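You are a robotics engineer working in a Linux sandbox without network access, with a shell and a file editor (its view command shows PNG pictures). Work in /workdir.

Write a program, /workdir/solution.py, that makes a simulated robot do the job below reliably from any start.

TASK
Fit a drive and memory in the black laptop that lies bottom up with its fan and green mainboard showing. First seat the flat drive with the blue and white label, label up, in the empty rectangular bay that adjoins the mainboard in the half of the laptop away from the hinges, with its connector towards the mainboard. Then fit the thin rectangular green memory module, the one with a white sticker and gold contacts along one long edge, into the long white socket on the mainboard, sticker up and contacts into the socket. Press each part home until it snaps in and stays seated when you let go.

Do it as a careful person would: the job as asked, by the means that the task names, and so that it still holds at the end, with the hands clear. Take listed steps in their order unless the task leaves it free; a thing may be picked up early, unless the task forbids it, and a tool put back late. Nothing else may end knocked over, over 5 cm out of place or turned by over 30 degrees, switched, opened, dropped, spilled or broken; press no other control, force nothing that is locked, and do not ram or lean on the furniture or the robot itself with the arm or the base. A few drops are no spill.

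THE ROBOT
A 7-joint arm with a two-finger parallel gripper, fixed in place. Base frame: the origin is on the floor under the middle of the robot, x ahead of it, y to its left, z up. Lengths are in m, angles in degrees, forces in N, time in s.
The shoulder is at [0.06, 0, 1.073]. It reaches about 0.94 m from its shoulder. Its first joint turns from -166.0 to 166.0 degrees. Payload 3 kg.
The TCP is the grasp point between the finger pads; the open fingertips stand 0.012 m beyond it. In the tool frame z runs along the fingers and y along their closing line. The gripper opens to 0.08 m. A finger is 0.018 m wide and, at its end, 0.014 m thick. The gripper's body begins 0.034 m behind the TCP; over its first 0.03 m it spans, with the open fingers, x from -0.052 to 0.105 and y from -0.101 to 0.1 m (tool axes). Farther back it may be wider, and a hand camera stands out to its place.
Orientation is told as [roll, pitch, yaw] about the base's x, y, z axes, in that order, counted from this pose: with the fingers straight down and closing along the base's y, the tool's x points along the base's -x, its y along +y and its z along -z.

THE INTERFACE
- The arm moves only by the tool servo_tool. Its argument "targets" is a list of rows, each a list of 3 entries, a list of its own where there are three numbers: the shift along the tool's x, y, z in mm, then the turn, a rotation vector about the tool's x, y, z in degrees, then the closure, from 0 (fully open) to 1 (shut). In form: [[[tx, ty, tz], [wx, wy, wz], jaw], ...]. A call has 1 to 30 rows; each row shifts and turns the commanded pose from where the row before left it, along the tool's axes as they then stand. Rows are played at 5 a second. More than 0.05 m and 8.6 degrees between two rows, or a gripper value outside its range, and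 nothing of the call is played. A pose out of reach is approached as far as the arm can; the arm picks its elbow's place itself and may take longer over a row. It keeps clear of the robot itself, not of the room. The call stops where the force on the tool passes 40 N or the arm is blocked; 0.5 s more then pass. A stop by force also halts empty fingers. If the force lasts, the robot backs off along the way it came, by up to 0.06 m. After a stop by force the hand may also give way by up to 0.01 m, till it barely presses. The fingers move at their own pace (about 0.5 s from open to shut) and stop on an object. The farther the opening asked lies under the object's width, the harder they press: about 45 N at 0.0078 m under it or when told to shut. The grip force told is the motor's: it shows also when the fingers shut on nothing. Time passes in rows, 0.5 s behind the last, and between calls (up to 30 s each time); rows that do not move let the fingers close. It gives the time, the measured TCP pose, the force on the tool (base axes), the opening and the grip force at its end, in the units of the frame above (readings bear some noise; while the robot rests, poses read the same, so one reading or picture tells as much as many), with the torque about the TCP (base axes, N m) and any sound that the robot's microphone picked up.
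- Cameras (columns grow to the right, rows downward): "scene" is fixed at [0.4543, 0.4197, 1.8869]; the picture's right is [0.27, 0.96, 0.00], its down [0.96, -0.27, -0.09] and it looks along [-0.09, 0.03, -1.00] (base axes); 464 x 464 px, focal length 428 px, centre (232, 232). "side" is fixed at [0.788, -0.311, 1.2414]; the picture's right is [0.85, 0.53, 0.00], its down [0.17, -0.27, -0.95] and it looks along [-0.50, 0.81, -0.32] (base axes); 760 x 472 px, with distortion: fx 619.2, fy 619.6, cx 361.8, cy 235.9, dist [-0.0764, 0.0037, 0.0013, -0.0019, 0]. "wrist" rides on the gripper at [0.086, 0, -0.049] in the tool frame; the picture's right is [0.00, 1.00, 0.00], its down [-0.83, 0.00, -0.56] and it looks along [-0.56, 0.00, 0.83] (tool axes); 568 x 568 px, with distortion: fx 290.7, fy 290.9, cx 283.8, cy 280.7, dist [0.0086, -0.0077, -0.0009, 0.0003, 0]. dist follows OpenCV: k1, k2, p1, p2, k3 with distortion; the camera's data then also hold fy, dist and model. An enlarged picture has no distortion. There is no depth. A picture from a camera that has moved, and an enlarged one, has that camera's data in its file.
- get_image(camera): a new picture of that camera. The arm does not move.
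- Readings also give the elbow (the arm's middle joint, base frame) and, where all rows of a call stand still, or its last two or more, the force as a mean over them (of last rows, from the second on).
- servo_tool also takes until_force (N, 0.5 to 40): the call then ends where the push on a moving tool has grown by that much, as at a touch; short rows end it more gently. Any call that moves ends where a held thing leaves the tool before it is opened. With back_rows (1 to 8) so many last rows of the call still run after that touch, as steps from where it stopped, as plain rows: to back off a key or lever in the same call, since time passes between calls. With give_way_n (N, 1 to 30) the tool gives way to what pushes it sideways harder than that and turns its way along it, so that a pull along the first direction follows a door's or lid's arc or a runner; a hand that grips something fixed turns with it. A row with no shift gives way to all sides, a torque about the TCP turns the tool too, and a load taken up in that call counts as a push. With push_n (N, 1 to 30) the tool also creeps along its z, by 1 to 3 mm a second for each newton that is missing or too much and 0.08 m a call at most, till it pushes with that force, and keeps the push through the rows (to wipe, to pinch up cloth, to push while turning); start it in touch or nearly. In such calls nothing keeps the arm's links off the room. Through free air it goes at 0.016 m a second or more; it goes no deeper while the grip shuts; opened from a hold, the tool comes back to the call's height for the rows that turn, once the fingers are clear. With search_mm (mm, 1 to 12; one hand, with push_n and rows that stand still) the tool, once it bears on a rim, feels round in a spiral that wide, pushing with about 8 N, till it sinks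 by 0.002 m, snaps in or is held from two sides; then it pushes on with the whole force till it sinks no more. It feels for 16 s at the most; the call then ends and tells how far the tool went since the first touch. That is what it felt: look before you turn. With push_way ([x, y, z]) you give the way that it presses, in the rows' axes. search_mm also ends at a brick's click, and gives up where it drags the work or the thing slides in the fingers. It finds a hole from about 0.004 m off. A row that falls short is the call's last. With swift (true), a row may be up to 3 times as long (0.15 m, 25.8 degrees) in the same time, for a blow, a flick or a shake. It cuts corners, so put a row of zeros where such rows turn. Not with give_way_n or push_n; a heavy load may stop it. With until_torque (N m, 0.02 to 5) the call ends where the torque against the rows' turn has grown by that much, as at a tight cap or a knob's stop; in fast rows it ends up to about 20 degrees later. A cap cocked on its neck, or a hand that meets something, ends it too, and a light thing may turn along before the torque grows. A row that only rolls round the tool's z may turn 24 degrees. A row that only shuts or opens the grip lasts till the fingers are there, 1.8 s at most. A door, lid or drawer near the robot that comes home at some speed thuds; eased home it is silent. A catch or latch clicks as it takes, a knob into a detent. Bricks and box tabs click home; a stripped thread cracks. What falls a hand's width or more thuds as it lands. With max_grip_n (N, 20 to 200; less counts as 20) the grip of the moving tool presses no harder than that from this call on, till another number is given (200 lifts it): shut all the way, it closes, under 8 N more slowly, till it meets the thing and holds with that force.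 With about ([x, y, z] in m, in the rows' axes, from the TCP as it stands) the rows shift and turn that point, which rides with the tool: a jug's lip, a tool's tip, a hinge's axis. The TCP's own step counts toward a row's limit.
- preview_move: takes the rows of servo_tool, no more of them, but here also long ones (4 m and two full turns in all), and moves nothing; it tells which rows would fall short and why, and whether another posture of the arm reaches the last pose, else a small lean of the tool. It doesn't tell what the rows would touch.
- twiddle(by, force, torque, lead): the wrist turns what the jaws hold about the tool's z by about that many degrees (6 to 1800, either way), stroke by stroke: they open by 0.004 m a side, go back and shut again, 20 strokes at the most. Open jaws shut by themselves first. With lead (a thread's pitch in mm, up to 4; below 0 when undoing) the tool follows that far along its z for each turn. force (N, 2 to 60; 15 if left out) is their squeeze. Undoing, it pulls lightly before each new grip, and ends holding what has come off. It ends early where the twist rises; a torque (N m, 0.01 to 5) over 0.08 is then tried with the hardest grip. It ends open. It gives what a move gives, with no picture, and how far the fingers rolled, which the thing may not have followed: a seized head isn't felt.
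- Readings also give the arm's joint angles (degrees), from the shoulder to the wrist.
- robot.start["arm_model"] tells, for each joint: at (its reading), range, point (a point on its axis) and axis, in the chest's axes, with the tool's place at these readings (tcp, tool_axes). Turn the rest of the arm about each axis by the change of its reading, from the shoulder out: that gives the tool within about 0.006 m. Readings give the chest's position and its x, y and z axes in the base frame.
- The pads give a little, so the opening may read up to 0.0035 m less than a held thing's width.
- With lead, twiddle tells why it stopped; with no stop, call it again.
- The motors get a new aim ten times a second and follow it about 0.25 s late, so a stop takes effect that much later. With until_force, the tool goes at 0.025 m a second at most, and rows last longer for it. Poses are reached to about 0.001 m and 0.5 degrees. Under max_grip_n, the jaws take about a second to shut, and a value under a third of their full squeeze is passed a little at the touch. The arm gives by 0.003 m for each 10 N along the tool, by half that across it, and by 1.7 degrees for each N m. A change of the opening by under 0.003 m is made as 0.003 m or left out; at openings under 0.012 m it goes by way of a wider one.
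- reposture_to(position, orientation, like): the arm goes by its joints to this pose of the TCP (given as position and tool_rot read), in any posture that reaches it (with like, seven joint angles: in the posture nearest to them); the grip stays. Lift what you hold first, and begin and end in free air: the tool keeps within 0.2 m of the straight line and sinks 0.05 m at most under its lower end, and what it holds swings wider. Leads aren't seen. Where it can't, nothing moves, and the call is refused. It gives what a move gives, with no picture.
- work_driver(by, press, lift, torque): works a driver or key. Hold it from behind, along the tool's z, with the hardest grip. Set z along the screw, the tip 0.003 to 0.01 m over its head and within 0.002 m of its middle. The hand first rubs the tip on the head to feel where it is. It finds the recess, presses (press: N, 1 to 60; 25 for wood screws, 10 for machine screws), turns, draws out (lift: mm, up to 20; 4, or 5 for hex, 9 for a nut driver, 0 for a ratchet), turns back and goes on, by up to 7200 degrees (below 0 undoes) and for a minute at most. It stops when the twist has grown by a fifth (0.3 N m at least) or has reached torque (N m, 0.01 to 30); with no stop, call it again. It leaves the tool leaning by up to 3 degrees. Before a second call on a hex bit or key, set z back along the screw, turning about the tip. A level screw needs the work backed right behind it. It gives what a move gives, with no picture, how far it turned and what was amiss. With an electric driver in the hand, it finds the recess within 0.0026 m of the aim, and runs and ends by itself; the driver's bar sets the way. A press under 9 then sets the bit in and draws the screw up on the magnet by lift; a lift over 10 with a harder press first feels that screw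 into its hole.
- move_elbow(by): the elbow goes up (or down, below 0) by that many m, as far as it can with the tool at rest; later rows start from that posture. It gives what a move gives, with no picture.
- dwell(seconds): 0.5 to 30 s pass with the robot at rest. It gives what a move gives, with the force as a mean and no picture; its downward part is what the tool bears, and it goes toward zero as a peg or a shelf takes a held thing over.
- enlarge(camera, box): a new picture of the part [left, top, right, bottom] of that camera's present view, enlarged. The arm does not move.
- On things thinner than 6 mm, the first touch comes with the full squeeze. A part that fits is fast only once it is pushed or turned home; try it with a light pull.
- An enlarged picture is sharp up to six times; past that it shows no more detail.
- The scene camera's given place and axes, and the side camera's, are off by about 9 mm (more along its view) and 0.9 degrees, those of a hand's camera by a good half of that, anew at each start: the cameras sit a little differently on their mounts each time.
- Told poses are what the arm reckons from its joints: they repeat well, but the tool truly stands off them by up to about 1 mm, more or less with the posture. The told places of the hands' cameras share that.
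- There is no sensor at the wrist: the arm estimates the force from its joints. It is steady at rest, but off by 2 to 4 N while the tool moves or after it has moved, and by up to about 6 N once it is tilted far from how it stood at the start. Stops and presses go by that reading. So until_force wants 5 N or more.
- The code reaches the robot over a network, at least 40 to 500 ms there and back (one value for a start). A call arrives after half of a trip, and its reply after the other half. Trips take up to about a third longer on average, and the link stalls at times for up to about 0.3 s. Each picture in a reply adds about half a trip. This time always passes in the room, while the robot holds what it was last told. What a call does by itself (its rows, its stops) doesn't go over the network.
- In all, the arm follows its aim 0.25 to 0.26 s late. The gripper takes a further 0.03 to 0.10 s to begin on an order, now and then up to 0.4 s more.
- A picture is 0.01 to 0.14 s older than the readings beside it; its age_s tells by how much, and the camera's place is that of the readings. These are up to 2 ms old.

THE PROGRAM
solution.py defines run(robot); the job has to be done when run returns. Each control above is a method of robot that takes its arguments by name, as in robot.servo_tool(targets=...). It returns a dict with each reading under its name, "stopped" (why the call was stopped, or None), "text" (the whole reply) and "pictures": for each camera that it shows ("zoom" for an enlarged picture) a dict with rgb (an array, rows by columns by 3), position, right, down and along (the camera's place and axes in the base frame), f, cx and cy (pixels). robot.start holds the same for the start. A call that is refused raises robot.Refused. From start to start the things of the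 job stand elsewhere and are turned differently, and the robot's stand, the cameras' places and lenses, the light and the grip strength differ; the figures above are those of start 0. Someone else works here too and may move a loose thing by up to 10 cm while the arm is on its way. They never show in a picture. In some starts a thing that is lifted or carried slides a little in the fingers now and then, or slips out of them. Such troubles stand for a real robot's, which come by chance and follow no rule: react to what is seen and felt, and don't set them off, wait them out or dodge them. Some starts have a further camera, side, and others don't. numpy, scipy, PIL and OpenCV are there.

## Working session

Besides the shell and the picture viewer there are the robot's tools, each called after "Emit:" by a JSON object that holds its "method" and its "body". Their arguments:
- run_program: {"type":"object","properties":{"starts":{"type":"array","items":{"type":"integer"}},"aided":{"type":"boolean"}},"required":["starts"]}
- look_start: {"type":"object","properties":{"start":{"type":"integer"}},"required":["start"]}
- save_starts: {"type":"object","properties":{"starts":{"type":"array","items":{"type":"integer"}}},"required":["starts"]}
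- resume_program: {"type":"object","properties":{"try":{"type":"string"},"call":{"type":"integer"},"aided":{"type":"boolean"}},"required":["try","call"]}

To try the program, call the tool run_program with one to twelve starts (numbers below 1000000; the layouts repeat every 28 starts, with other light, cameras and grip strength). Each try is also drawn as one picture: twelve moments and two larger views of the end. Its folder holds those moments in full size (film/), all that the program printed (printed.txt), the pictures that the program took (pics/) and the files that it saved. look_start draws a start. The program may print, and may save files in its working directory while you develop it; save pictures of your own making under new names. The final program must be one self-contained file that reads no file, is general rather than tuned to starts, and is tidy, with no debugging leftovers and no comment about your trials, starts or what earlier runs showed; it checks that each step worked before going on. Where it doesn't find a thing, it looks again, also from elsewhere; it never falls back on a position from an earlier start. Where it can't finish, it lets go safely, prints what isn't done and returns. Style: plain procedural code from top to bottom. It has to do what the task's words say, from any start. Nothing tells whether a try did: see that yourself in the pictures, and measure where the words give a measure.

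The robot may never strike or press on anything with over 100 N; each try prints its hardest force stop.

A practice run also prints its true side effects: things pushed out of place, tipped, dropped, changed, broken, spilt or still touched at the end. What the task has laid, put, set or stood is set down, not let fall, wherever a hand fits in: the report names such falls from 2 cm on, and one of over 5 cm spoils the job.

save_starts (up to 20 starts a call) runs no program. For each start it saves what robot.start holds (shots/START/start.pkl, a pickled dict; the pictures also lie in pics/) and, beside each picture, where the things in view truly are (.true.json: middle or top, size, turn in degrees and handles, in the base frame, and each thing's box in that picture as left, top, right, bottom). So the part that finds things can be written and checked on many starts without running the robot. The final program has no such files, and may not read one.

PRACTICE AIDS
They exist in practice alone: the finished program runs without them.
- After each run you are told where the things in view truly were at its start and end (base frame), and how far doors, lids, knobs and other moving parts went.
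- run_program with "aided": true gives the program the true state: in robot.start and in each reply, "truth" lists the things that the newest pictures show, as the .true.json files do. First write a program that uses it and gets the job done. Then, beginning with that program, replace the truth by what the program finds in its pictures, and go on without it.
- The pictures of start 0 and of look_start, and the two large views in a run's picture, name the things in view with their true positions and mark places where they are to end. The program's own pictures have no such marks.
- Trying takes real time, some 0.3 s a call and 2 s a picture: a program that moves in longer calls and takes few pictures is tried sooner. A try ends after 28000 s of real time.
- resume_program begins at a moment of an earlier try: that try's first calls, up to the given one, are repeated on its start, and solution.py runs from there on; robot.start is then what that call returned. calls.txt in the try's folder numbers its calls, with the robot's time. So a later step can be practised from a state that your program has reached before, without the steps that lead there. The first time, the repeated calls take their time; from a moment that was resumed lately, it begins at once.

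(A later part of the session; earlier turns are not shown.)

View /workdir/pics/m0.png

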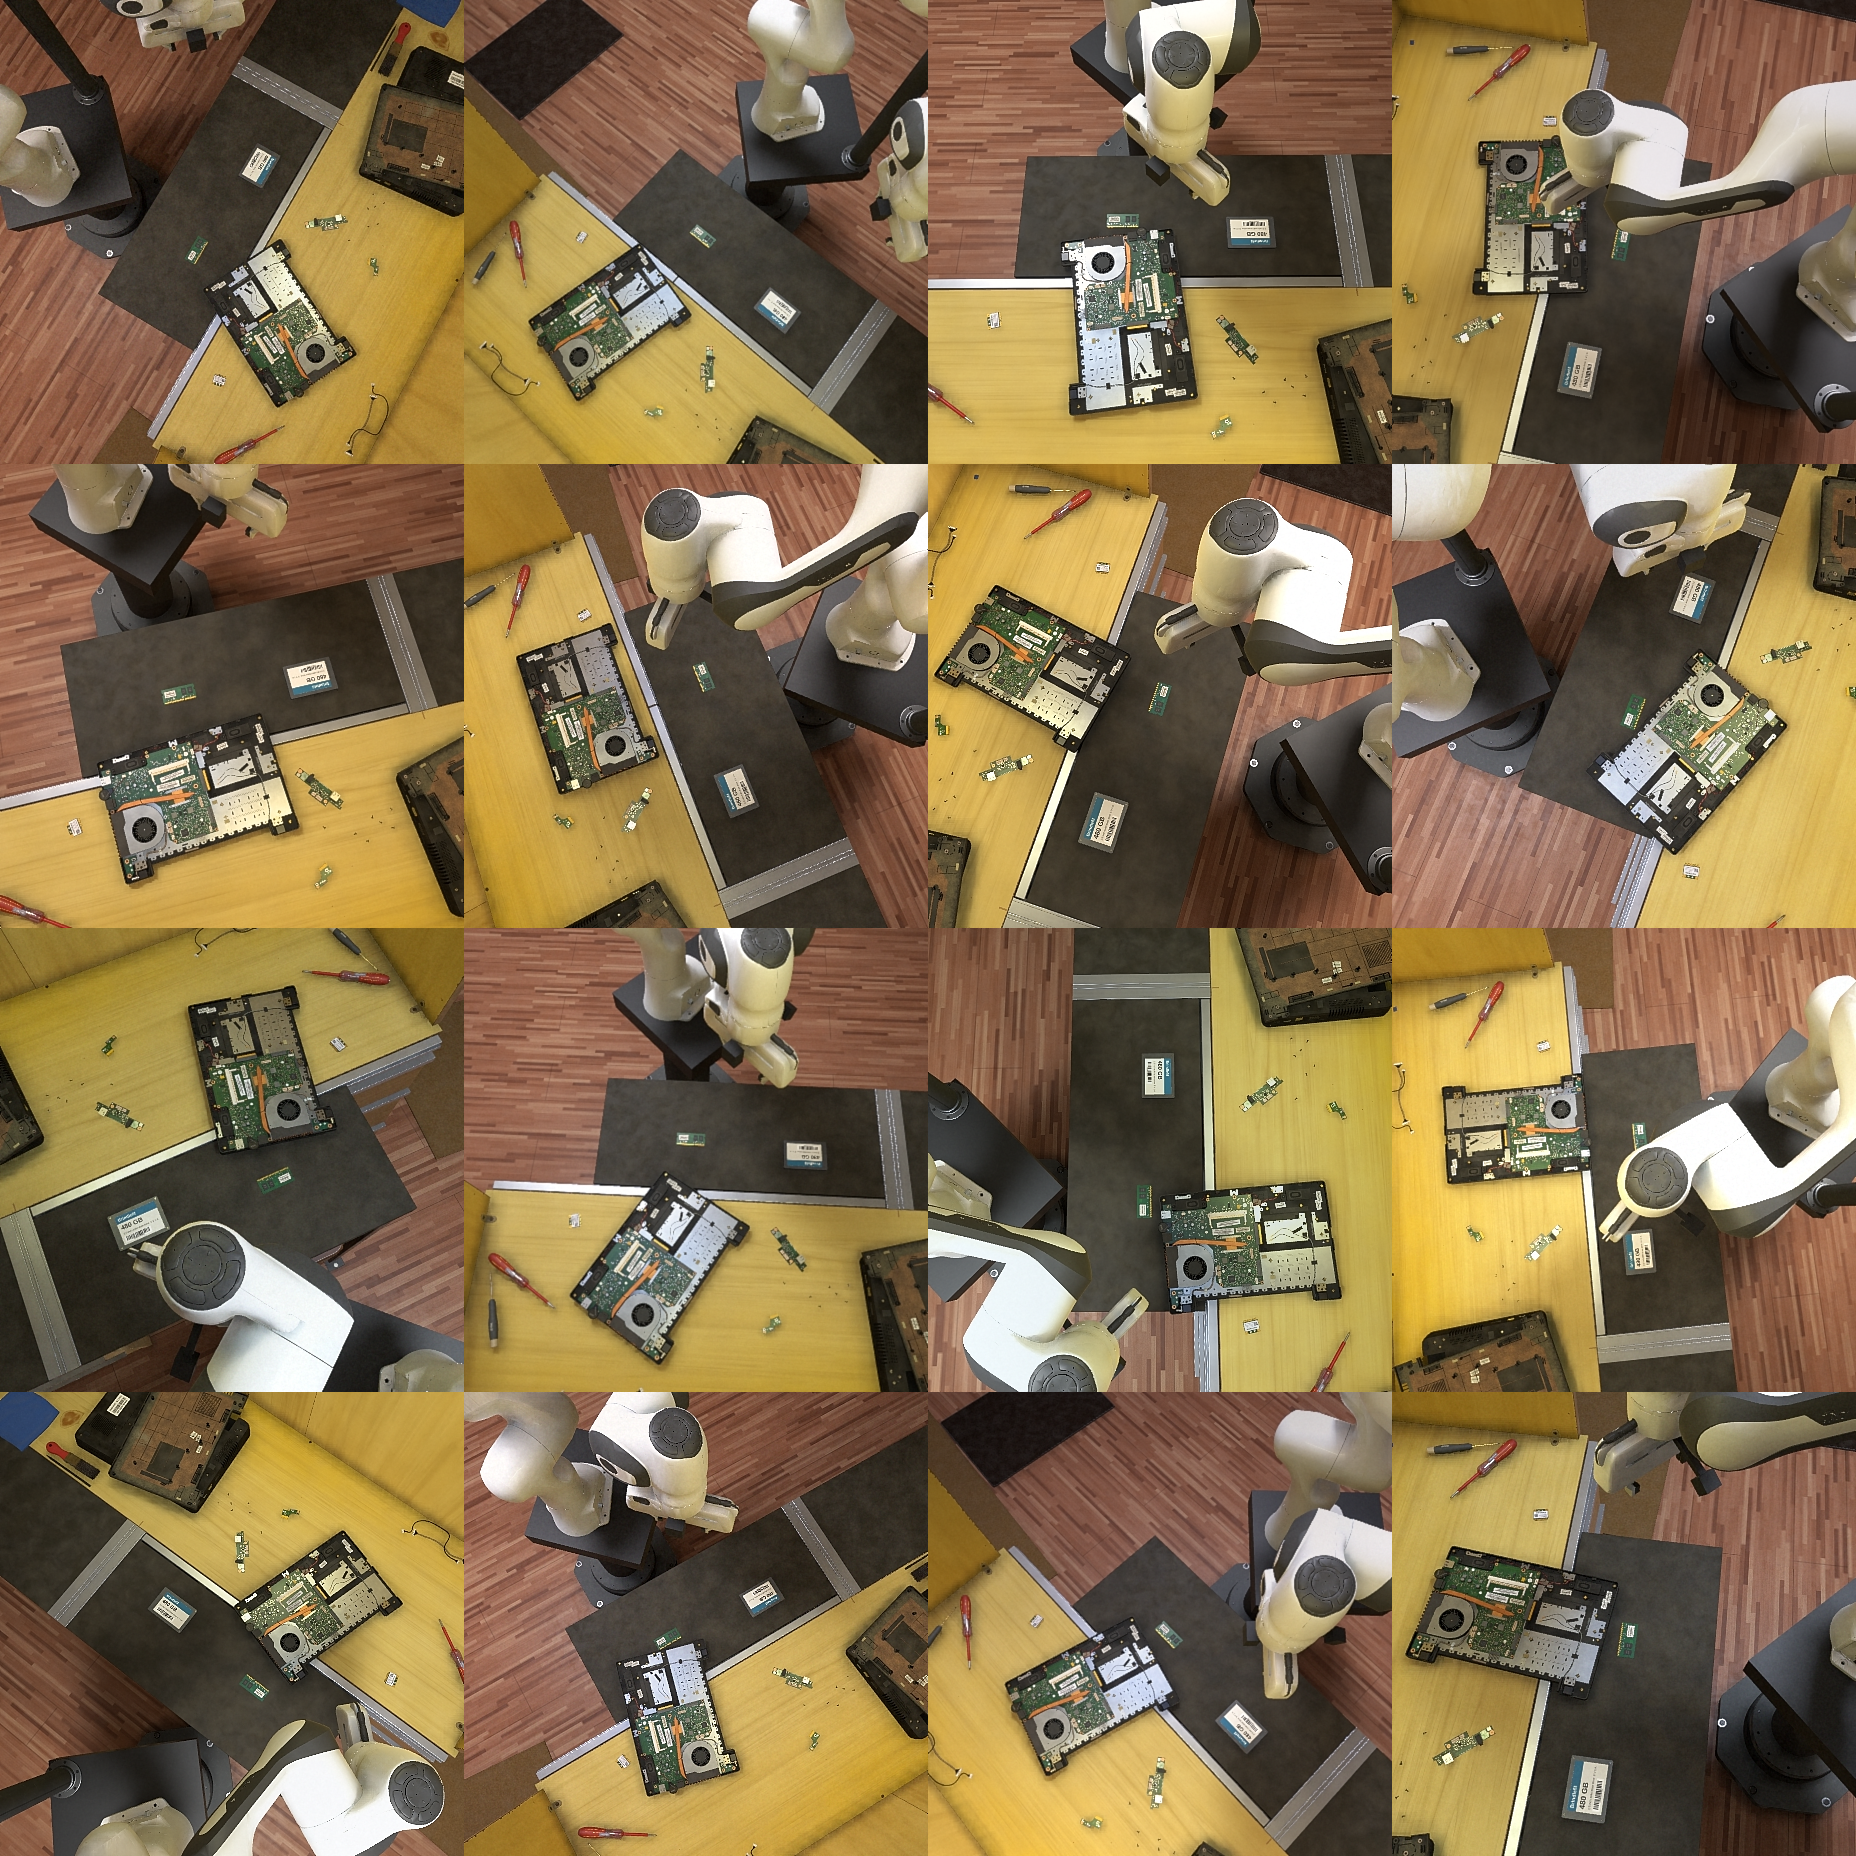

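```bash
mkdir -p /workdir/dev && cd /workdir && cat > dev/base.py <<'E'
import numpy as np, cv2, pickle, time
from scipy.spatial.transform import Rotation as Rot

R0 = np.diag([-1.0, 1.0, -1.0])
S = {}

def rz(deg):
    return Rot.from_euler('z', deg, degrees=True).as_matrix()
def ry(deg):
    return Rot.from_euler('y', deg, degrees=True).as_matrix()
def rx(deg):
    return Rot.from_euler('x', deg, degrees=True).as_matrix()

def pose(r=None):
    r = r or S['last']
    return np.array(r['position'], float), Rot.from_euler('xyz', r['tool_rot'], degrees=True).as_matrix() @ R0

def note(r, tag=''):
    S['last'] = r
    print(tag, 't', r['t'], 'p', r['position'], 'rot', r['tool_rot'], 'F', r['wrist_force'], 'T', r['ft_torque'], 'w', r['gripper_width'], r['gripper_force'], 'stop', r['stopped'], 'q', r['joint angles'])
    return r

def rows_to(p0, Ra, p1, Rb, jaw, step=0.04, turn=8.0):
    rv = Rot.from_matrix(Ra.T @ Rb).as_rotvec()
    n = max(1, int(np.ceil(max(np.linalg.norm(p1 - p0) / step, np.degrees(np.linalg.norm(rv)) / turn))))
    rows = []
    for i in range(n):
        Ri = Ra @ Rot.from_rotvec(rv * i / n).as_matrix()
        rows.append([(Ri.T @ (p1 - p0) / n * 1000).tolist(), (np.degrees(rv) / n).tolist(), jaw])
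    return rows

def move(robot, p, R, jaw=None, step=0.04, turn=8.0, tag='move', **kw):
    if jaw is not None: S['jaw'] = jaw
    p0, Ra = pose()
    rows = rows_to(p0, Ra, np.array(p, float), R, S['jaw'], step, turn)
    for i in range(0, len(rows), 30):
        r = note(robot.servo_tool(targets=rows[i:i + 30], **kw), tag)
        if r['stopped']: break
    pm, Rm = pose()
    print('   err mm', np.round((pm - p) * 1000, 2), 'deg', np.round(np.degrees(Rot.from_matrix(Rm @ R.T).as_rotvec()), 2), list(r['pictures']))
    return r

def truth(r, name):
    for t in r.get('truth', []):
        if name in t['name']: return t
E
cat dev/base.py > solution.py; cat >> solution.py <<'E'

CAM = np.array([0.086, 0, -0.049])
def run(robot):
    S['last'] = robot.start; S['jaw'] = 0
    print(robot.start.get('truth'))
    L = np.array([0.578, 0.507, 0.814]); yaw = -162
    # camera straight down
    def camdown(c, y):
        R = rz(y) @ R0 @ ry(34)
        return np.array(c) - R @ CAM, R
    r = move(robot, [0.1, 0.5, 1.05], rz(60) @ R0)
    print(r['text']); print(r.keys())
    r = move(robot, *camdown([0.184, 0.566, 0.99], 45))
    r = robot.get_image(camera='wrist'); print(r.keys(), r.get('truth')); print(r['text'])
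    r = robot.enlarge(camera='wrist', box=[170, 170, 400, 400]); print({k: v for k, v in r['pictures']['zoom'].items() if k != 'rgb'}, r['pictures']['zoom']['rgb'].shape)
    r = move(robot, *camdown([0.354, 0.354, 0.99], 45))
    r = robot.get_image(camera='wrist'); print(r.get('truth'))
    r = robot.enlarge(camera='wrist', box=[214, 214, 354, 354])
    r = move(robot, *camdown(L + [0, 0, 0.3], 18))
    r = robot.get_image(camera='wrist'); print(r.get('truth'))
    r = robot.enlarge(camera='wrist', box=[100, 100, 468, 468])
    for lx, ly in [(0.08, 0.03), (-0.04, 0.06)]:
        c = L + rz(yaw) @ [lx, ly, 0.18]
        r = move(robot, *camdown(c, 18))
        r = robot.get_image(camera='wrist'); print(r.get('truth'))
        r = robot.enlarge(camera='wrist', box=[170, 170, 400, 400])
E
```

```text
(no output)
```

Emit:
{"method": "run_program", "body": {"starts": [0], "aided": true}}

```text
start 0: the program ran to its end; ended at 11 s after 16 calls; force stops 0; side effects: none; picture: runs/003_start0/film.png
truly, at the start (base frame, m): opened laptop middle [0.578, 0.507, 0.814], turned -162.0 degrees; 480 GB drive middle [0.184, 0.566, 0.803], turned -45.0 degrees
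truly, at the end (base frame, m): opened laptop middle [0.578, 0.507, 0.814], turned -162.0 degrees; grey aerial plug middle [0.535, 0.477, 0.811], turned -131.0 degrees; black aerial plug middle [0.536, 0.485, 0.811], turned -138.0 degrees; laptop lid middle [0.58, 0.499, 0.803], turned to -0.0 degrees (shut 0.0, open 135.0); black aerial lead middle [0.484, 0.477, 0.811]; grey aerial lead middle [0.483, 0.471, 0.811]; cooling fan middle [0.674, 0.573, 0.814], turned to -0.0 degrees (shut 0.0, open 360.0); clock battery lead middle [0.727, 0.488, 0.818]; wireless card middle [0.679, 0.328, 0.801], turned -33.0 degrees; clock battery middle [0.75, 0.508, 0.819], turned -162.0 degrees; 8 GB memory module middle [0.354, 0.354, 0.801], turned -45.0 degrees; usb board middle [0.373, 0.692, 0.803], turned 174.0 degrees; power jack board middle [0.509, 0.774, 0.803], turned -113.0 degrees; red tester screwdriver middle [0.84, 0.363, 0.811], turned -78.0 degrees; middle top drawer middle [0.467, 0.658, 0.623], slid to 0.0 (shut 0.0, open 0.34); brown cloth-wrapped lead middle [0.871, 0.638, 0.802]
truly, parts that move: middle top drawer slides from 0 (shut) to 340 (open) mm: 0 at the start, 0 to 0 on the way, 0 at the end; laptop lid turns from 0 (shut) to 135 (open) degrees: -0 at the start, -0 to -0 on the way, -0 at the end; old laptop lid turns from 0 (shut) to 130 (open) degrees: -0 at the start, -0 to -0 on the way, -0 at the end; cooling fan turns from 0 (shut) to 360 (open) degrees: -0 at the start, -0 to -0 on the way, -0 at the end
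0.821]}, {'name': 'grey aerial plug', 'centre': [0.535, 0.477, 0.811], 'size': [0.006, 0.003, 0.002], 'yaw': -131.0, 'tilt': 1, 'foot_top_z': [0.81, 0.812]}, {'name': 'black aerial plug', 'centre': [0.536, 0.485, 0.811], 'size': [0.006, 0.003, 0.002], 'yaw': -138.0, 'tilt': 1, 'foot_top_z': [0.81, 0.812]}, {'name': 'laptop lid', 'centre': [0.58, 0.499, 0.803], 'handles': [[0.614, 0.395, 0.803]], 'moves': 'turns', 'axis': [0.95, 0.31, 0.0], 'pivot': [0.543, 0.613, 0.806], 'now': -0.0, 'shut_open': [0.0, 135.0]}, {'name': 'black aerial lead', 'centre': [0.484, 0.477, 0.811], 'corners': [[0.534, 0.483, 0.811], [0.445, 0.505, 0.811], [0.458, 0.471, 0.811], [0.521, 0.471, 0.811]], 'top_z': 0.811}, {'name': 'grey aerial lead', 'centre': [0.483, 0.471, 0.811], 'corners': [[0.534, 0.475, 0.811], [0.444, 0.504, 0.811], [0.452, 0.476, 0.811], [0.517, 0.457, 0.811]], 'top_z': 0.811}, {'name': 'cooling fan', 'centre': [0.674, 0.573, 0.814], 'moves': 'turns', 'axis': [0.0, 0.0, 1.0], 'pivot': [0.674, 0.573, 0.814], 'now': -0.0, 'shut_open': [0.0, 360.0]}, {'name': 'clock battery lead', 'centre': [0.727, 0.488, 0.818], 'corners': [[0.737, 0.499, 0.819], [0.737, 0.499, 0.819], [0.718, 0.475, 0.817], [0.718, 0.475, 0.817]], 'top_z': 0.819}, {'name': 'wireless card', 'centre': [0.679, 0.328, 0.801], 'size': [0.027, 0.03, 0.003], 'yaw': -33.0, 'tilt': 0, 'foot_top_z': [0.8, 0.803]}, {'name': 'clock battery', 'centre': [0.75, 0.508, 0.819], 'size': [0.029, 0.021, 0.004], 'yaw': -162.0, 'tilt': 0, 'foot_top_z': [0.817, 0.821]}, {'name': '8 GB memory module', 'centre': [0.354, 0.354, 0.801], 'size': [0.068, 0.03, 0.002], 'yaw': -45.0, 'tilt': 0, 'foot_top_z': [0.8, 0.802]}, {'name': 'usb board', 'centre': [0.373, 0.692, 0.803], 'size': [0.034, 0.11, 0.006], 'yaw': 174.0, 'tilt': 0, 'foot_top_z':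 [0.8, 0.806]}, {'name': 'power jack board', 'centre': [0.509, 0.774, 0.803], 'size': [0.028, 0.043, 0.007], 'yaw': -113.0, 'tilt': 0, 'foot_top_z': [0.8, 0.807]}, {'name': 'red tester screwdriver', 'centre': [0.84, 0.363, 0.811], 'size': [0.19, 0.024, 0.024], 'yaw': -78.0, 'tilt': 1, 'foot_top_z': [0.797, 0.825]}, {'name': 'middle top drawer', 'centre': [0.467, 0.658, 0.623], 'handles': [[0.346, 0.537, 0.722]], 'moves': 'slides', 'axis': [-0.71, -0.71, 0.0], 'now': 0.0, 'shut_open': [0.0, 0.34]}, {'name': 'brown cloth-wrapped lead', 'centre': [0.871, 0.638, 0.802], 'corners': [[0.918, 0.595, 0.802], [0.821, 0.679, 0.802], [0.821, 0.679, 0.802], [0.918, 0.595, 0.802]], 'top_z': 0.802}]
```

```bash
cd /workdir/runs/003_start0 && ls . pics film && cut -c1-400 printed.txt && cat calls.txt | cut -c1-200
```

```text
.:
calls.txt
film
film.png
pics
printed.txt
solution.py

film:
00_0s.png
01_0s.png
02_6s.png
03_6s.png
04_6s.png
05_6s.png
06_11s.png
07_11s.png
08_11s.png
09_11s.png
10_11s.png
11_11s.png

pics:
000_scene.json
000_scene.png
000_side.json
000_side.png
000_wrist.json
000_wrist.png
003_wrist.json
003_wrist.png
004_zoom.json
004_zoom.png
007_wrist.json
007_wrist.png
008_zoom.json
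008_zoom.png
010_wrist.json
010_wrist.png
011_zoom.json
011_zoom.png
013_wrist.json
013_wrist.png
014_zoom.json
014_zoom.png
016_wrist.json
016_wrist.png
018_zoom.json
018_zoom.png
[{'name': 'opened laptop', 'centre': [0.578, 0.507, 0.814], 'size': [0.34, 0.236, 0.014], 'yaw': -162.0, 'tilt': 0, 'foot_top_z': [0.807, 0.821]}, {'name': '480 GB drive', 'centre': [0.184, 0.566, 0.803], 'size': [0.1, 0.07, 0.007], 'yaw': -45.0, 'tilt': 0, 'foot_top_z': [0.8, 0.807]}]
move t 2.2 p [0.1002, 0.5002, 1.0506] rot [0.1, 0.3, 60.3] F [-2.2, -0.8, -0.3] T [-0.08, -0.34, 0.0] w 0.08 0.0 stop None q [43.9, -8.4, 40.4, 129.1, 6.7, 57.8, 20.1]
   err mm [0.2 0.2 0.6] deg [-0.21  0.24  0.3 ] []
t: 2.2
position: [0.1002, 0.5002, 1.0506]
tool_rot: [0.1, 0.3, 60.3]
wrist_force: [-2.2, -0.8, -0.3]
ft_torque: [-0.08, -0.34, 0.0]
gripper_width: 0.08
gripper_force: 0.0
joint angles: [43.9, -8.4, 40.4, 129.1, 6.7, 57.8, 20.1]
elbow: [0.0341, 0.0502, 1.3949]
joints allow a turn about the tool's z of: [100.0, -230.0]
chest position: [-0.0002, 0.0, 1.0731]
chest axes: [[1.0, 0.0, 0.0], [0.0, 1.0, 0.0], [0.0, 0.0, 1.0]]
dict_keys(['stopped', 'text', 't', 'position', 'tool_rot', 'wrist_force', 'ft_torque', 'gripper_width', 'gripper_force', 'joint angles', 'elbow', "joints allow a turn about the tool's z of", 'chest position', 'chest axes', 'truth', 'pictures'])
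move t 4.0 p [0.2153, 0.5975, 0.902] rot [0.1, 33.8, 44.7] F [0.1, -1.7, 0.3] T [0.06, 0.01, -0.08] w 0.08 0.0 stop None q [48.3, 46.5, 30.9, 80.0, -4.7, 88.0, 33.3]
   err mm [0.26 0.46 0.71] deg [ 0.2  -0.08 -0.36] []
dict_keys(['stopped', 'text', 'taken', 'truth', 'pictures']) [{'name': 'opened laptop', 'centre': [0.578, 0.507, 0.814], 'size': [0.34, 0.236, 0.014], 'yaw': -162.0, 'tilt': 0, 'foot_top_z': [0.807, 0.821]}, {'name': '480 GB drive', 'centre': [0.184, 0.566, 0.803], 'size': [0.1, 0.07, 0.007], 'yaw': -45.0, 'tilt': 0, 'foot_top_z': [0.8, 0.807]}, {'name': 'usb board', 'centre': [0.373, 0.692, 0.803
taken
{'position': array([0.1835, 0.5662, 0.9901]), 'right': array([-0.7033,  0.7109,  0.0009]), 'down': array([0.7109, 0.7033, 0.0078]), 'along': array([ 0.005 ,  0.0061, -1.    ]), 'f': 718.9, 'cx': 281.0, 'cy': 273.0, 'age_s': 0.029} (568, 568, 3)
move t 6.1 p [0.3858, 0.3842, 0.9012] rot [0.3, 33.9, 45.4] F [-0.1, -0.1, 0.5] T [0.06, -0.02, -0.03] w 0.08 0.0 stop None q [25.9, 27.5, 25.3, 107.8, -7.5, 81.2, 10.2]
   err mm [ 0.76 -0.84 -0.09] deg [0.25 0.11 0.23] []
[{'name': 'opened laptop', 'centre': [0.578, 0.507, 0.814], 'size': [0.34, 0.236, 0.014], 'yaw': -162.0, 'tilt': 0, 'foot_top_z': [0.807, 0.821]}, {'name': '8 GB memory module', 'centre': [0.354, 0.354, 0.801], 'size': [0.068, 0.03, 0.002], 'yaw': -45.0, 'tilt': 0, 'foot_top_z': [0.8, 0.802]}, {'name': 'grey aerial lead', 'centre': [0.483, 0.471, 0.811], 'corners': [[0.534, 0.475, 0.811], [0.444, 
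move t 8.4 p [0.5367, 0.4728, 0.9818] rot [-0.2, 33.7, 27.4] F [1.4, -0.9, 1.4] T [0.12, 0.05, -0.12] w 0.08 0.1 stop None q [36.6, 65.8, 18.6, 26.9, -6.0, 120.6, 20.3]
   err mm [-83.05 -47.76 -43.49] deg [-0.04 -0.34  9.51] []
[{'name': 'opened laptop', 'centre': [0.578, 0.507, 0.814], 'size': [0.34, 0.236, 0.014], 'yaw': -162.0, 'tilt': 0, 'foot_top_z': [0.807, 0.821]}, {'name': 'black aerial lead', 'centre': [0.484, 0.477, 0.811], 'corners': [[0.534, 0.483, 0.811], [0.445, 0.505, 0.811], [0.458, 0.471, 0.811], [0.521, 0.471, 0.811]], 'top_z': 0.811}, {'name': 'grey aerial lead', 'centre': [0.483, 0.471, 0.811], 'corne
move t 9.8 p [0.5522, 0.4663, 0.9049] rot [0.1, 34.2, 18.0] F [-0.1, -1.5, 0.6] T [0.13, 0.0, -0.05] w 0.08 0.2 stop None q [30.8, 63.4, 19.8, 44.0, -2.9, 105.4, 27.0]
   err mm [-0.73 -1.01 -0.39] deg [ 0.02  0.22 -0.06] []
[{'name': 'opened laptop', 'centre': [0.578, 0.507, 0.814], 'size': [0.34, 0.236, 0.014], 'yaw': -162.0, 'tilt': 0, 'foot_top_z': [0.807, 0.821]}, {'name': 'grey aerial plug', 'centre': [0.535, 0.477, 0.811], 'size': [0.006, 0.003, 0.002], 'yaw': -131.0, 'tilt': 1, 'foot_top_z': [0.81, 0.812]}, {'name': 'black aerial plug', 'centre': [0.536, 0.485, 0.811], 'size': [0.006, 0.003, 0.002], 'yaw': -13
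move t 11.1 p [0.5627, 0.4674, 0.9053] rot [0.1, 34.0, 18.0] F [-0.2, -1.3, 1.0] T [0.24, -0.08, 0.1] w 0.08 0.0 stop None q [33.6, 71.4, 18.1, 28.3, -2.9, 112.5, 26.1]
   err mm [-1.1363e+02 -8.4600e+00  1.0000e-02] deg [ 0.08  0.03 -0.06] []
[{'name': 'opened laptop', 'centre': [0.578, 0.507, 0.814], 'size': [0.34, 0.236, 0.014], 'yaw': -162.0, 'tilt': 0, 'foot_top_z': [0.807, 0.821]}, {'name': 'grey aerial plug', 'centre': [0.535, 0.477, 0.811], 'size': [0.006, 0.003, 0.002], 'yaw': -131.0, 'tilt': 1, 'foot_top_z': [0.81, 0.812]}, {'name': 'black aerial plug', 'centre': [0.536, 0.485, 0.811], 'size': [0.006, 0.003, 0.002], 'yaw': -13
1 2.2 s servo_tool
2 4.0 s servo_tool
3 4.0 s get_image
4 4.1 s enlarge
5 6.1 s servo_tool
6 6.2 s get_image
7 6.3 s enlarge
8 8.4 s servo_tool
9 8.5 s get_image
10 8.6 s enlarge
11 9.8 s servo_tool
12 9.9 s get_image
13 10.0 s enlarge
14 11.1 s servo_tool
15 11.2 s get_image
16 11.3 s enlarge
```

View /workdir/runs/003_start0/film.png

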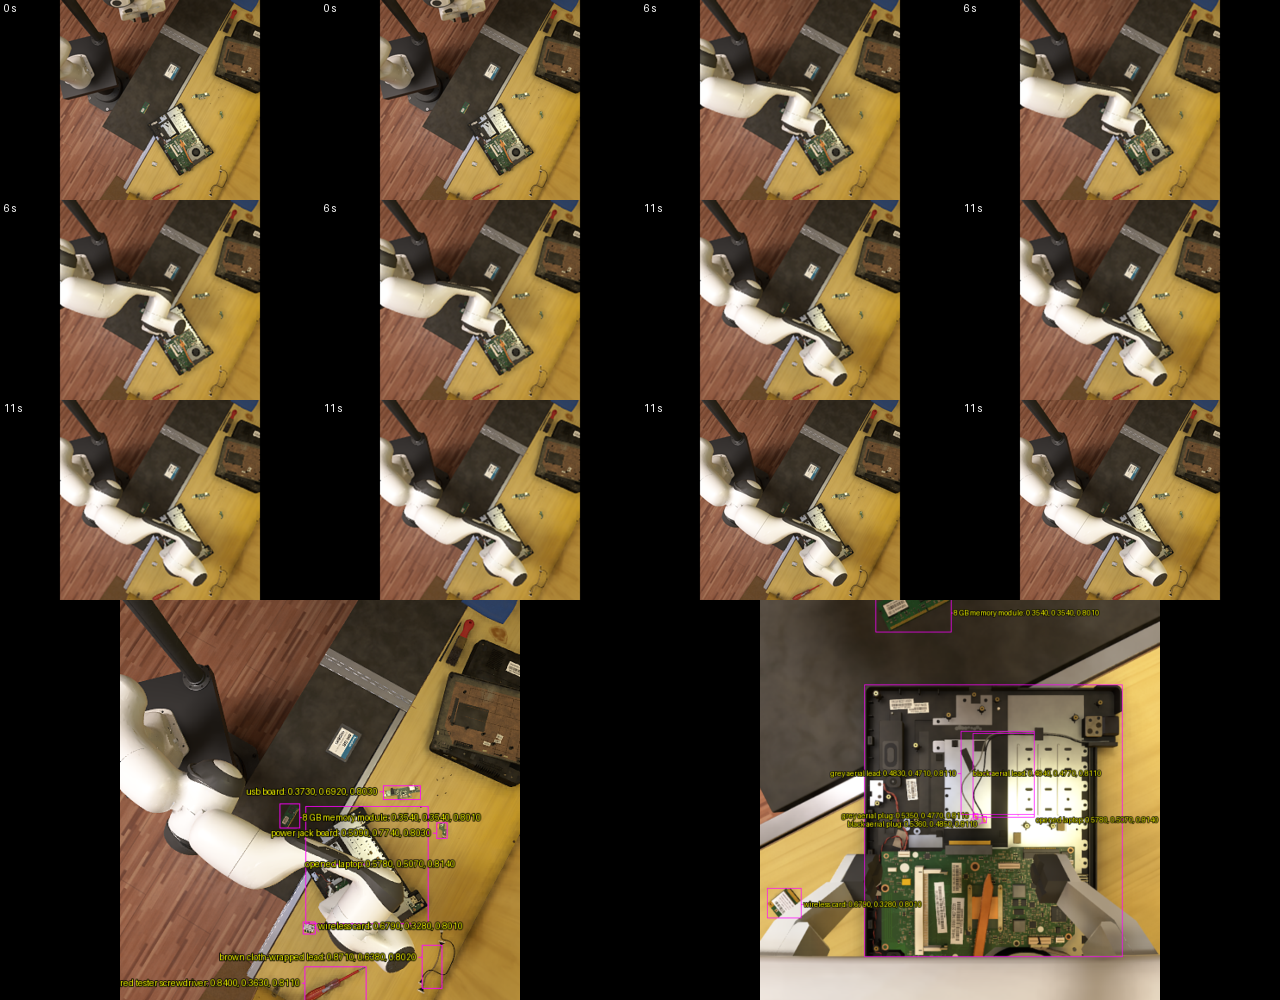

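```bash
cd /workdir && cat > mont.py <<'E'
import sys
from PIL import Image
out=sys.argv[1]; cols=int(sys.argv[2]); fs=sys.argv[3:]
ims=[Image.open(f).convert('RGB') for f in fs]
w=max(i.width for i in ims); h=max(i.height for i in ims)
rows=(len(ims)+cols-1)//cols
W=Image.new('RGB',(w*cols,h*rows))
for k,i in enumerate(ims): W.paste(i,((k%cols)*w,(k//cols)*h))
W.save(out)
E
cd runs/003_start0/pics && python3 /workdir/mont.py /workdir/pics/a.png 3 004_zoom.png 008_zoom.png 011_zoom.png 013_wrist.png 014_zoom.png 018_zoom.png
```

```text
(no output)
```

View /workdir/pics/a.png

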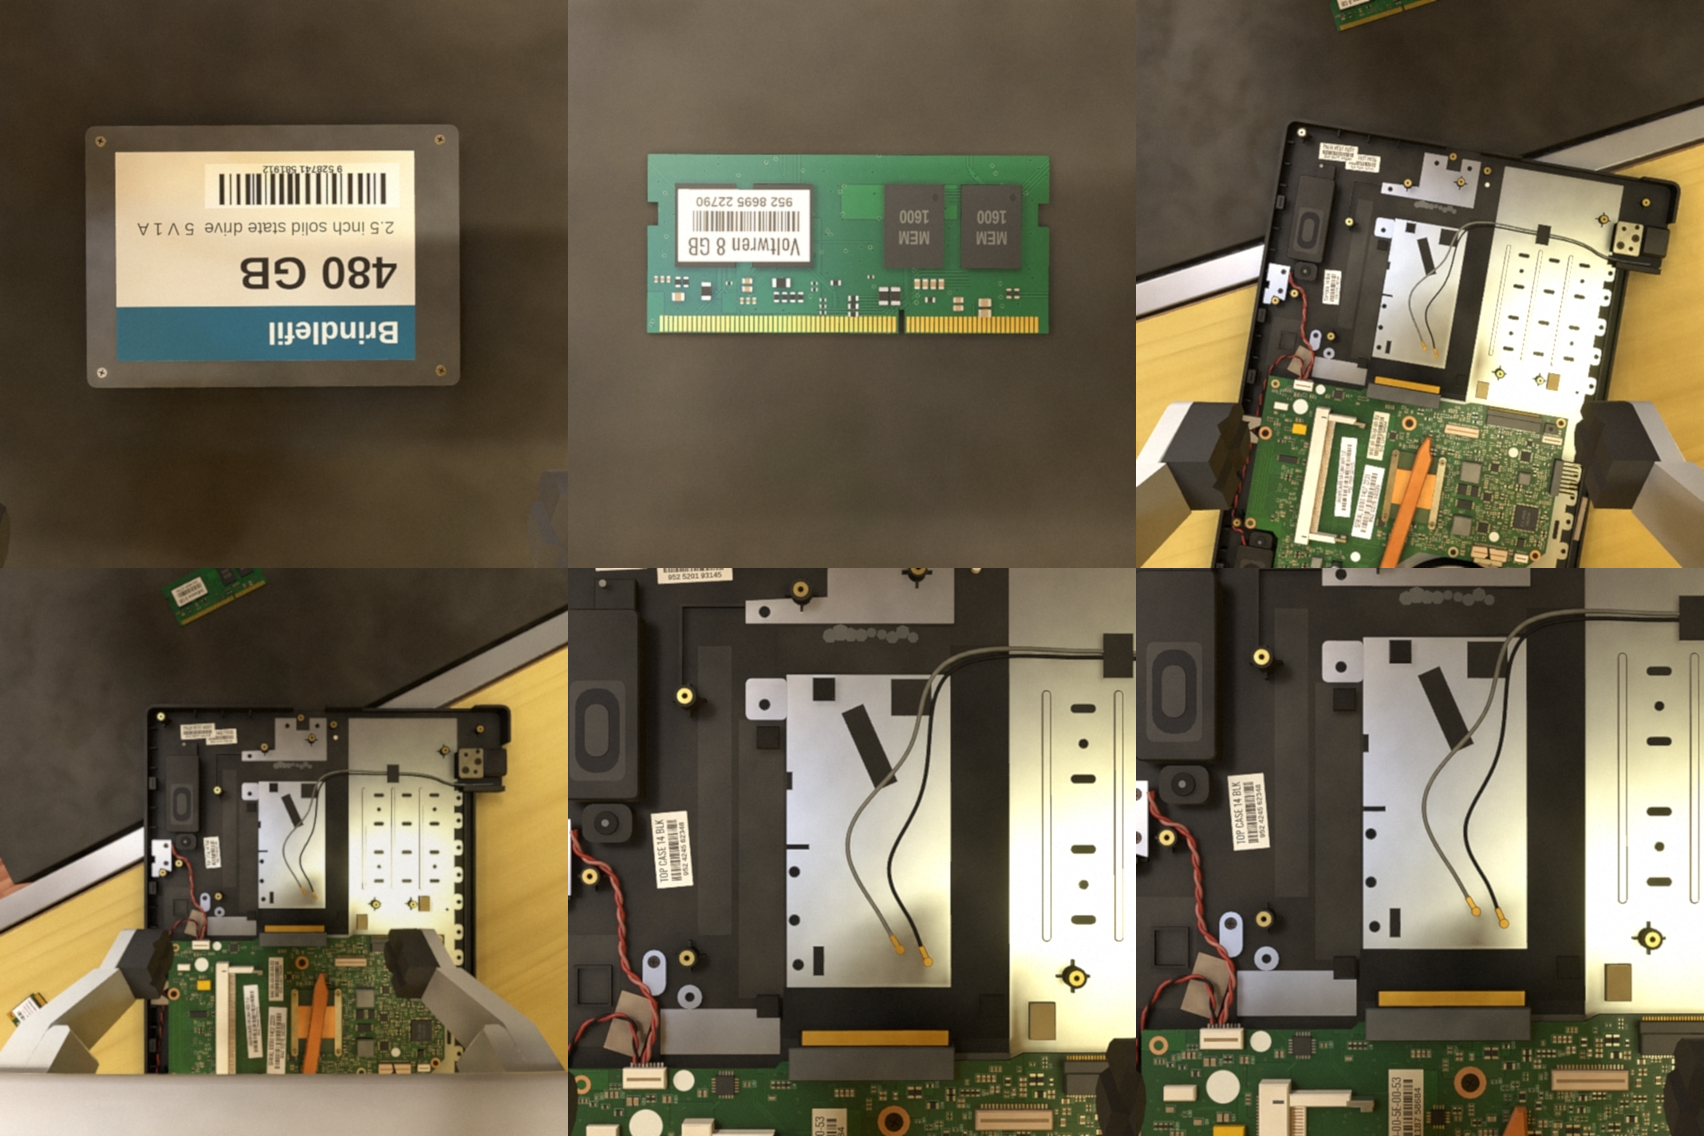

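```bash
cd /workdir && cat >> dev/base.py <<'E'

CAM = np.array([0.086, 0, -0.049])
def project(pic, P):
    P = np.atleast_2d(P) - pic['position']
    x, y, z = P @ pic['right'], P @ pic['down'], P @ pic['along']
    return np.stack([pic['cx'] + pic['f'] * x / z, pic['cy'] + pic.get('fy', pic['f']) * y / z], 1)

def lookpose(target, yaw, off_nadir, dist):
    R = rz(yaw) @ R0 @ ry(34 - off_nadir)
    along = R @ np.array([-0.5592, 0, 0.829])
    return np.array(target) - along * dist - R @ CAM, R

def zoom_at(robot, P, half):
    p, R = pose()
    w = robot.start['pictures']['wrist']
    pic = dict(position=p + R @ CAM, right=R @ [0, 1, 0], down=R @ [-0.829, 0, -0.5592], along=R @ [-0.5592, 0, 0.829], f=w['f'], cx=w['cx'], cy=w['cy'])
    u, v = project(pic, P)[0]
    h = max(47.5, w['f'] * half / ((np.array(P) - pic['position']) @ pic['along']))
    u = np.clip(u, h, 568 - h); v = np.clip(v, h, 568 - h)
    return robot.enlarge(camera='wrist', box=[int(u - h), int(v - h), int(u - h) + int(2 * h), int(v - h) + int(2 * h)])
E
cat dev/base.py > solution.py; cat >> solution.py <<'E'

def run(robot):
    S['last'] = robot.start; S['jaw'] = 0
    L = np.array([0.393, 0.42, 0.814]); yaw = -67
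    W = lambda x, y, z=0: L + rz(yaw) @ [x, y, z]
    D = np.array([0.113, 0.566, 0.803])
    for y in (135, -45):
        move(robot, *lookpose(D + [0, 0, 0.05], y, 34, 0.2))
        move(robot, *lookpose(D, y, 50, 0.2))
        zoom_at(robot, D - rz(y) @ [0.04, 0, 0], 0.045)
    for y in (-67, 23, 113, 203):
        for k, tgt in enumerate((W(0.075, 0.024), W(-0.031, 0.055))):
            move(robot, *lookpose(tgt + [0, 0, 0.03], y, 34, 0.2))
            move(robot, *lookpose(tgt, y, 45, 0.18))
            if k == 0:
                zoom_at(robot, tgt, 0.075)
                zoom_at(robot, W(0.03, 0.024), 0.035)
            else:
                zoom_at(robot, tgt, 0.045)
                zoom_at(robot, W(-0.005, 0.055), 0.02)
E
```

```text
(no output)
```

Emit:
{"method": "run_program", "body": {"starts": [7], "aided": true}}

```text
start 7: the program ran to its end; ended at 51 s after 38 calls; force stops 0; side effects: none; picture: runs/004_start7/film.png
truly, at the start (base frame, m): opened laptop middle [0.393, 0.42, 0.814], turned -67.0 degrees; 480 GB drive middle [0.113, 0.566, 0.803], turned -45.0 degrees; cooling fan middle [0.319, 0.51, 0.814], turned to -0.0 degrees (shut 0.0, open 360.0); 8 GB memory module middle [0.283, 0.354, 0.801], turned -45.0 degrees; clock battery middle [0.377, 0.591, 0.819], turned -67.0 degrees; usb board middle [0.303, 0.692, 0.803], turned 174.0 degrees; laptop lid middle [0.401, 0.423, 0.803], turned to -0.0 degrees (shut 0.0, open 135.0); black aerial lead middle [0.432, 0.329, 0.811]; grey aerial lead middle [0.438, 0.329, 0.811]
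truly, at the end (base frame, m): opened laptop middle [0.393, 0.42, 0.814], turned -67.0 degrees; clock battery plug middle [0.414, 0.564, 0.816], turned -67.0 degrees; laptop lid middle [0.401, 0.423, 0.803], turned to -0.0 degrees (shut 0.0, open 135.0); clock battery lead middle [0.399, 0.57, 0.818]; grey aerial plug middle [0.427, 0.381, 0.811], turned -36.0 degrees; black aerial plug middle [0.419, 0.38, 0.811], turned -43.0 degrees; clock battery middle [0.377, 0.591, 0.819], turned -67.0 degrees; cooling fan middle [0.319, 0.51, 0.814], turned to -0.0 degrees (shut 0.0, open 360.0); grey aerial lead middle [0.438, 0.329, 0.811]; black aerial lead middle [0.432, 0.329, 0.811]; wireless card middle [0.608, 0.328, 0.801], turned -33.0 degrees; 8 GB memory module middle [0.283, 0.354, 0.801], turned -45.0 degrees; usb board middle [0.303, 0.692, 0.803], turned 174.0 degrees; power jack board middle [0.439, 0.774, 0.803], turned -113.0 degrees; red tester screwdriver middle [0.77, 0.363, 0.811], turned -78.0 degrees; 480 GB drive middle [0.113, 0.566, 0.803], turned -45.0 degrees
truly, parts that move: cooling fan turns from 0 (shut) to 360 (open) degrees: -0 at the start, -0 to -0 on the way, -0 at the end; laptop lid turns from 0 (shut) to 135 (open) degrees: -0 at the start, -0 to -0 on the way, -0 at the end; old laptop lid turns from 0 (shut) to 130 (open) degrees: -0 at the start, -0 to -0 on the way, -0 at the end; right top drawer slides from 0 (shut) to 340 (open) mm: 0 at the start, 0 to 0 on the way, 0 at the end
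 -11.0, 22.6] F [-0.2, -0.1, 2.7] T [-0.14, 0.13, 0.02] w 0.0799 0.1 stop None q [108.7, 8.3, -62.0, 144.9, 7.9, 21.3, 17.9]
   err mm [0.75 0.15 0.22] deg [ 0.18  0.08 -0.36] []
move t 29.5 p [0.4069, 0.4602, 0.9594] rot [-0.3, -0.2, 23.2] F [-1.4, -0.2, 1.9] T [-0.09, -0.26, -0.02] w 0.0799 0.1 stop None q [100.9, 19.0, -49.9, 119.3, 18.6, 49.7, 17.1]
   err mm [-0.83  0.27 -1.4 ] deg [-0.2 -0.3  0.2] []
move t 30.9 p [0.4006, 0.4558, 0.9106] rot [0.2, -11.1, 23.0] F [-1.4, -0.8, 2.0] T [0.1, -0.16, -0.19] w 0.0799 0.0 stop None q [105.2, 21.6, -50.0, 129.4, 21.4, 28.7, 17.4]
   err mm [-0.07 -1.13  1.02] deg [ 0.22 -0.02  0.04] []
move t 35.1 p [0.4541, 0.3374, 0.9613] rot [0.1, 0.0, 112.9] F [-1.2, -0.7, 1.5] T [0.08, -0.33, -0.02] w 0.0799 0.0 stop None q [82.0, 4.8, -41.6, 131.6, 4.6, 44.9, -75.7]
   err mm [-0.39  0.85  0.5 ] deg [-0.04  0.09 -0.1 ] []
move t 36.4 p [0.4583, 0.3291, 0.9094] rot [-0.2, -10.9, 113.1] F [-0.4, 0.3, 1.0] T [0.06, -0.24, -0.16] w 0.0799 0.1 stop None q [78.7, 11.2, -40.5, 134.6, 30.0, 37.4, -98.3]
   err mm [ 0.81 -0.39 -0.18] deg [-0.02 -0.22  0.06] []
move t 39.0 p [0.4416, 0.4464, 0.9601] rot [0.3, 0.1, 112.6] F [-0.1, -0.3, 1.8] T [0.07, 0.06, -0.17] w 0.0799 0.1 stop None q [88.5, 18.6, -41.0, 116.7, 15.7, 50.5, -73.8]
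   err mm [-0.01  0.16 -0.7 ] deg [-0.21  0.24 -0.4 ] []
move t 40.3 p [0.4444, 0.4395, 0.9098] rot [0.0, -10.9, 113.3] F [-1.6, -0.2, 2.4] T [0.0, -0.21, -0.13] w 0.0799 0.1 stop None q [79.5, 20.5, -33.0, 121.6, 33.0, 40.9, -89.8]
   err mm [-0.21  0.32  0.22] deg [-0.09 -0.04  0.3 ] []
move t 44.4 p [0.4684, 0.3703, 0.9607] rot [-0.1, 0.0, -157.0] F [-1.0, 0.0, 1.1] T [0.01, 0.04, -0.03] w 0.0799 0.0 stop None q [70.0, 9.7, -28.2, 125.1, 6.4, 46.5, -165.3]
   err mm [ 0.22 -0.14 -0.1 ] deg [0.09 0.04 0.  ] []
move t 45.7 p [0.4748, 0.3732, 0.9094] rot [-0.2, -11.1, -157.1] F [-1.6, 0.6, 2.0] T [-0.04, -0.26, -0.03] w 0.0799 0.0 stop None q [67.8, 21.5, -28.2, 116.1, 16.2, 56.6, -172.9]
   err mm [-0.44 -0.23 -0.18] deg [ 0.14  0.17 -0.14] []
move t 48.3 p [0.4554, 0.4808, 0.9606] rot [0.0, 0.0, -157.1] F [-0.2, 1.3, 2.0] T [-0.16, -0.02, -0.06] w 0.0799 0.1 stop None q [75.5, 21.7, -27.1, 109.0, 12.3, 52.2, -160.4]
   err mm [ 0.1   0.68 -0.2 ] deg [ 0.   0.  -0.1] []
move t 49.5 p [0.4629, 0.483, 0.9101] rot [-0.1, -10.9, -156.9] F [0.6, 1.4, 2.2] T [-0.22, -0.13, -0.06] w 0.0799 0.1 stop None q [68.6, 31.7, -22.7, 99.1, 18.4, 62.6, -165.3]
   err mm [ 0.54 -0.12  0.52] deg [ 0.13 -0.05  0.08] []
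```

```bash
cd /workdir/runs/004_start7/pics; F=($(ls *zoom.png)); echo ${F[@]}; python3 /workdir/mont.py /workdir/pics/a.png 3 ${F[0]} ${F[1]} ${F[2]} ${F[6]} ${F[7]} ${F[10]} ${F[11]} ${F[14]} ${F[15]};  python3 /workdir/mont.py /workdir/pics/b.png 3 ${F[4]} ${F[5]} ${F[8]} ${F[9]} ${F[12]} ${F[13]} ${F[16]} ${F[17]}
```

```text
004_zoom.png 008_zoom.png 012_zoom.png 013_zoom.png 016_zoom.png 017_zoom.png 021_zoom.png 022_zoom.png 026_zoom.png 027_zoom.png 031_zoom.png 032_zoom.png 035_zoom.png 036_zoom.png 040_zoom.png 041_zoom.png 045_zoom.png 046_zoom.png
```

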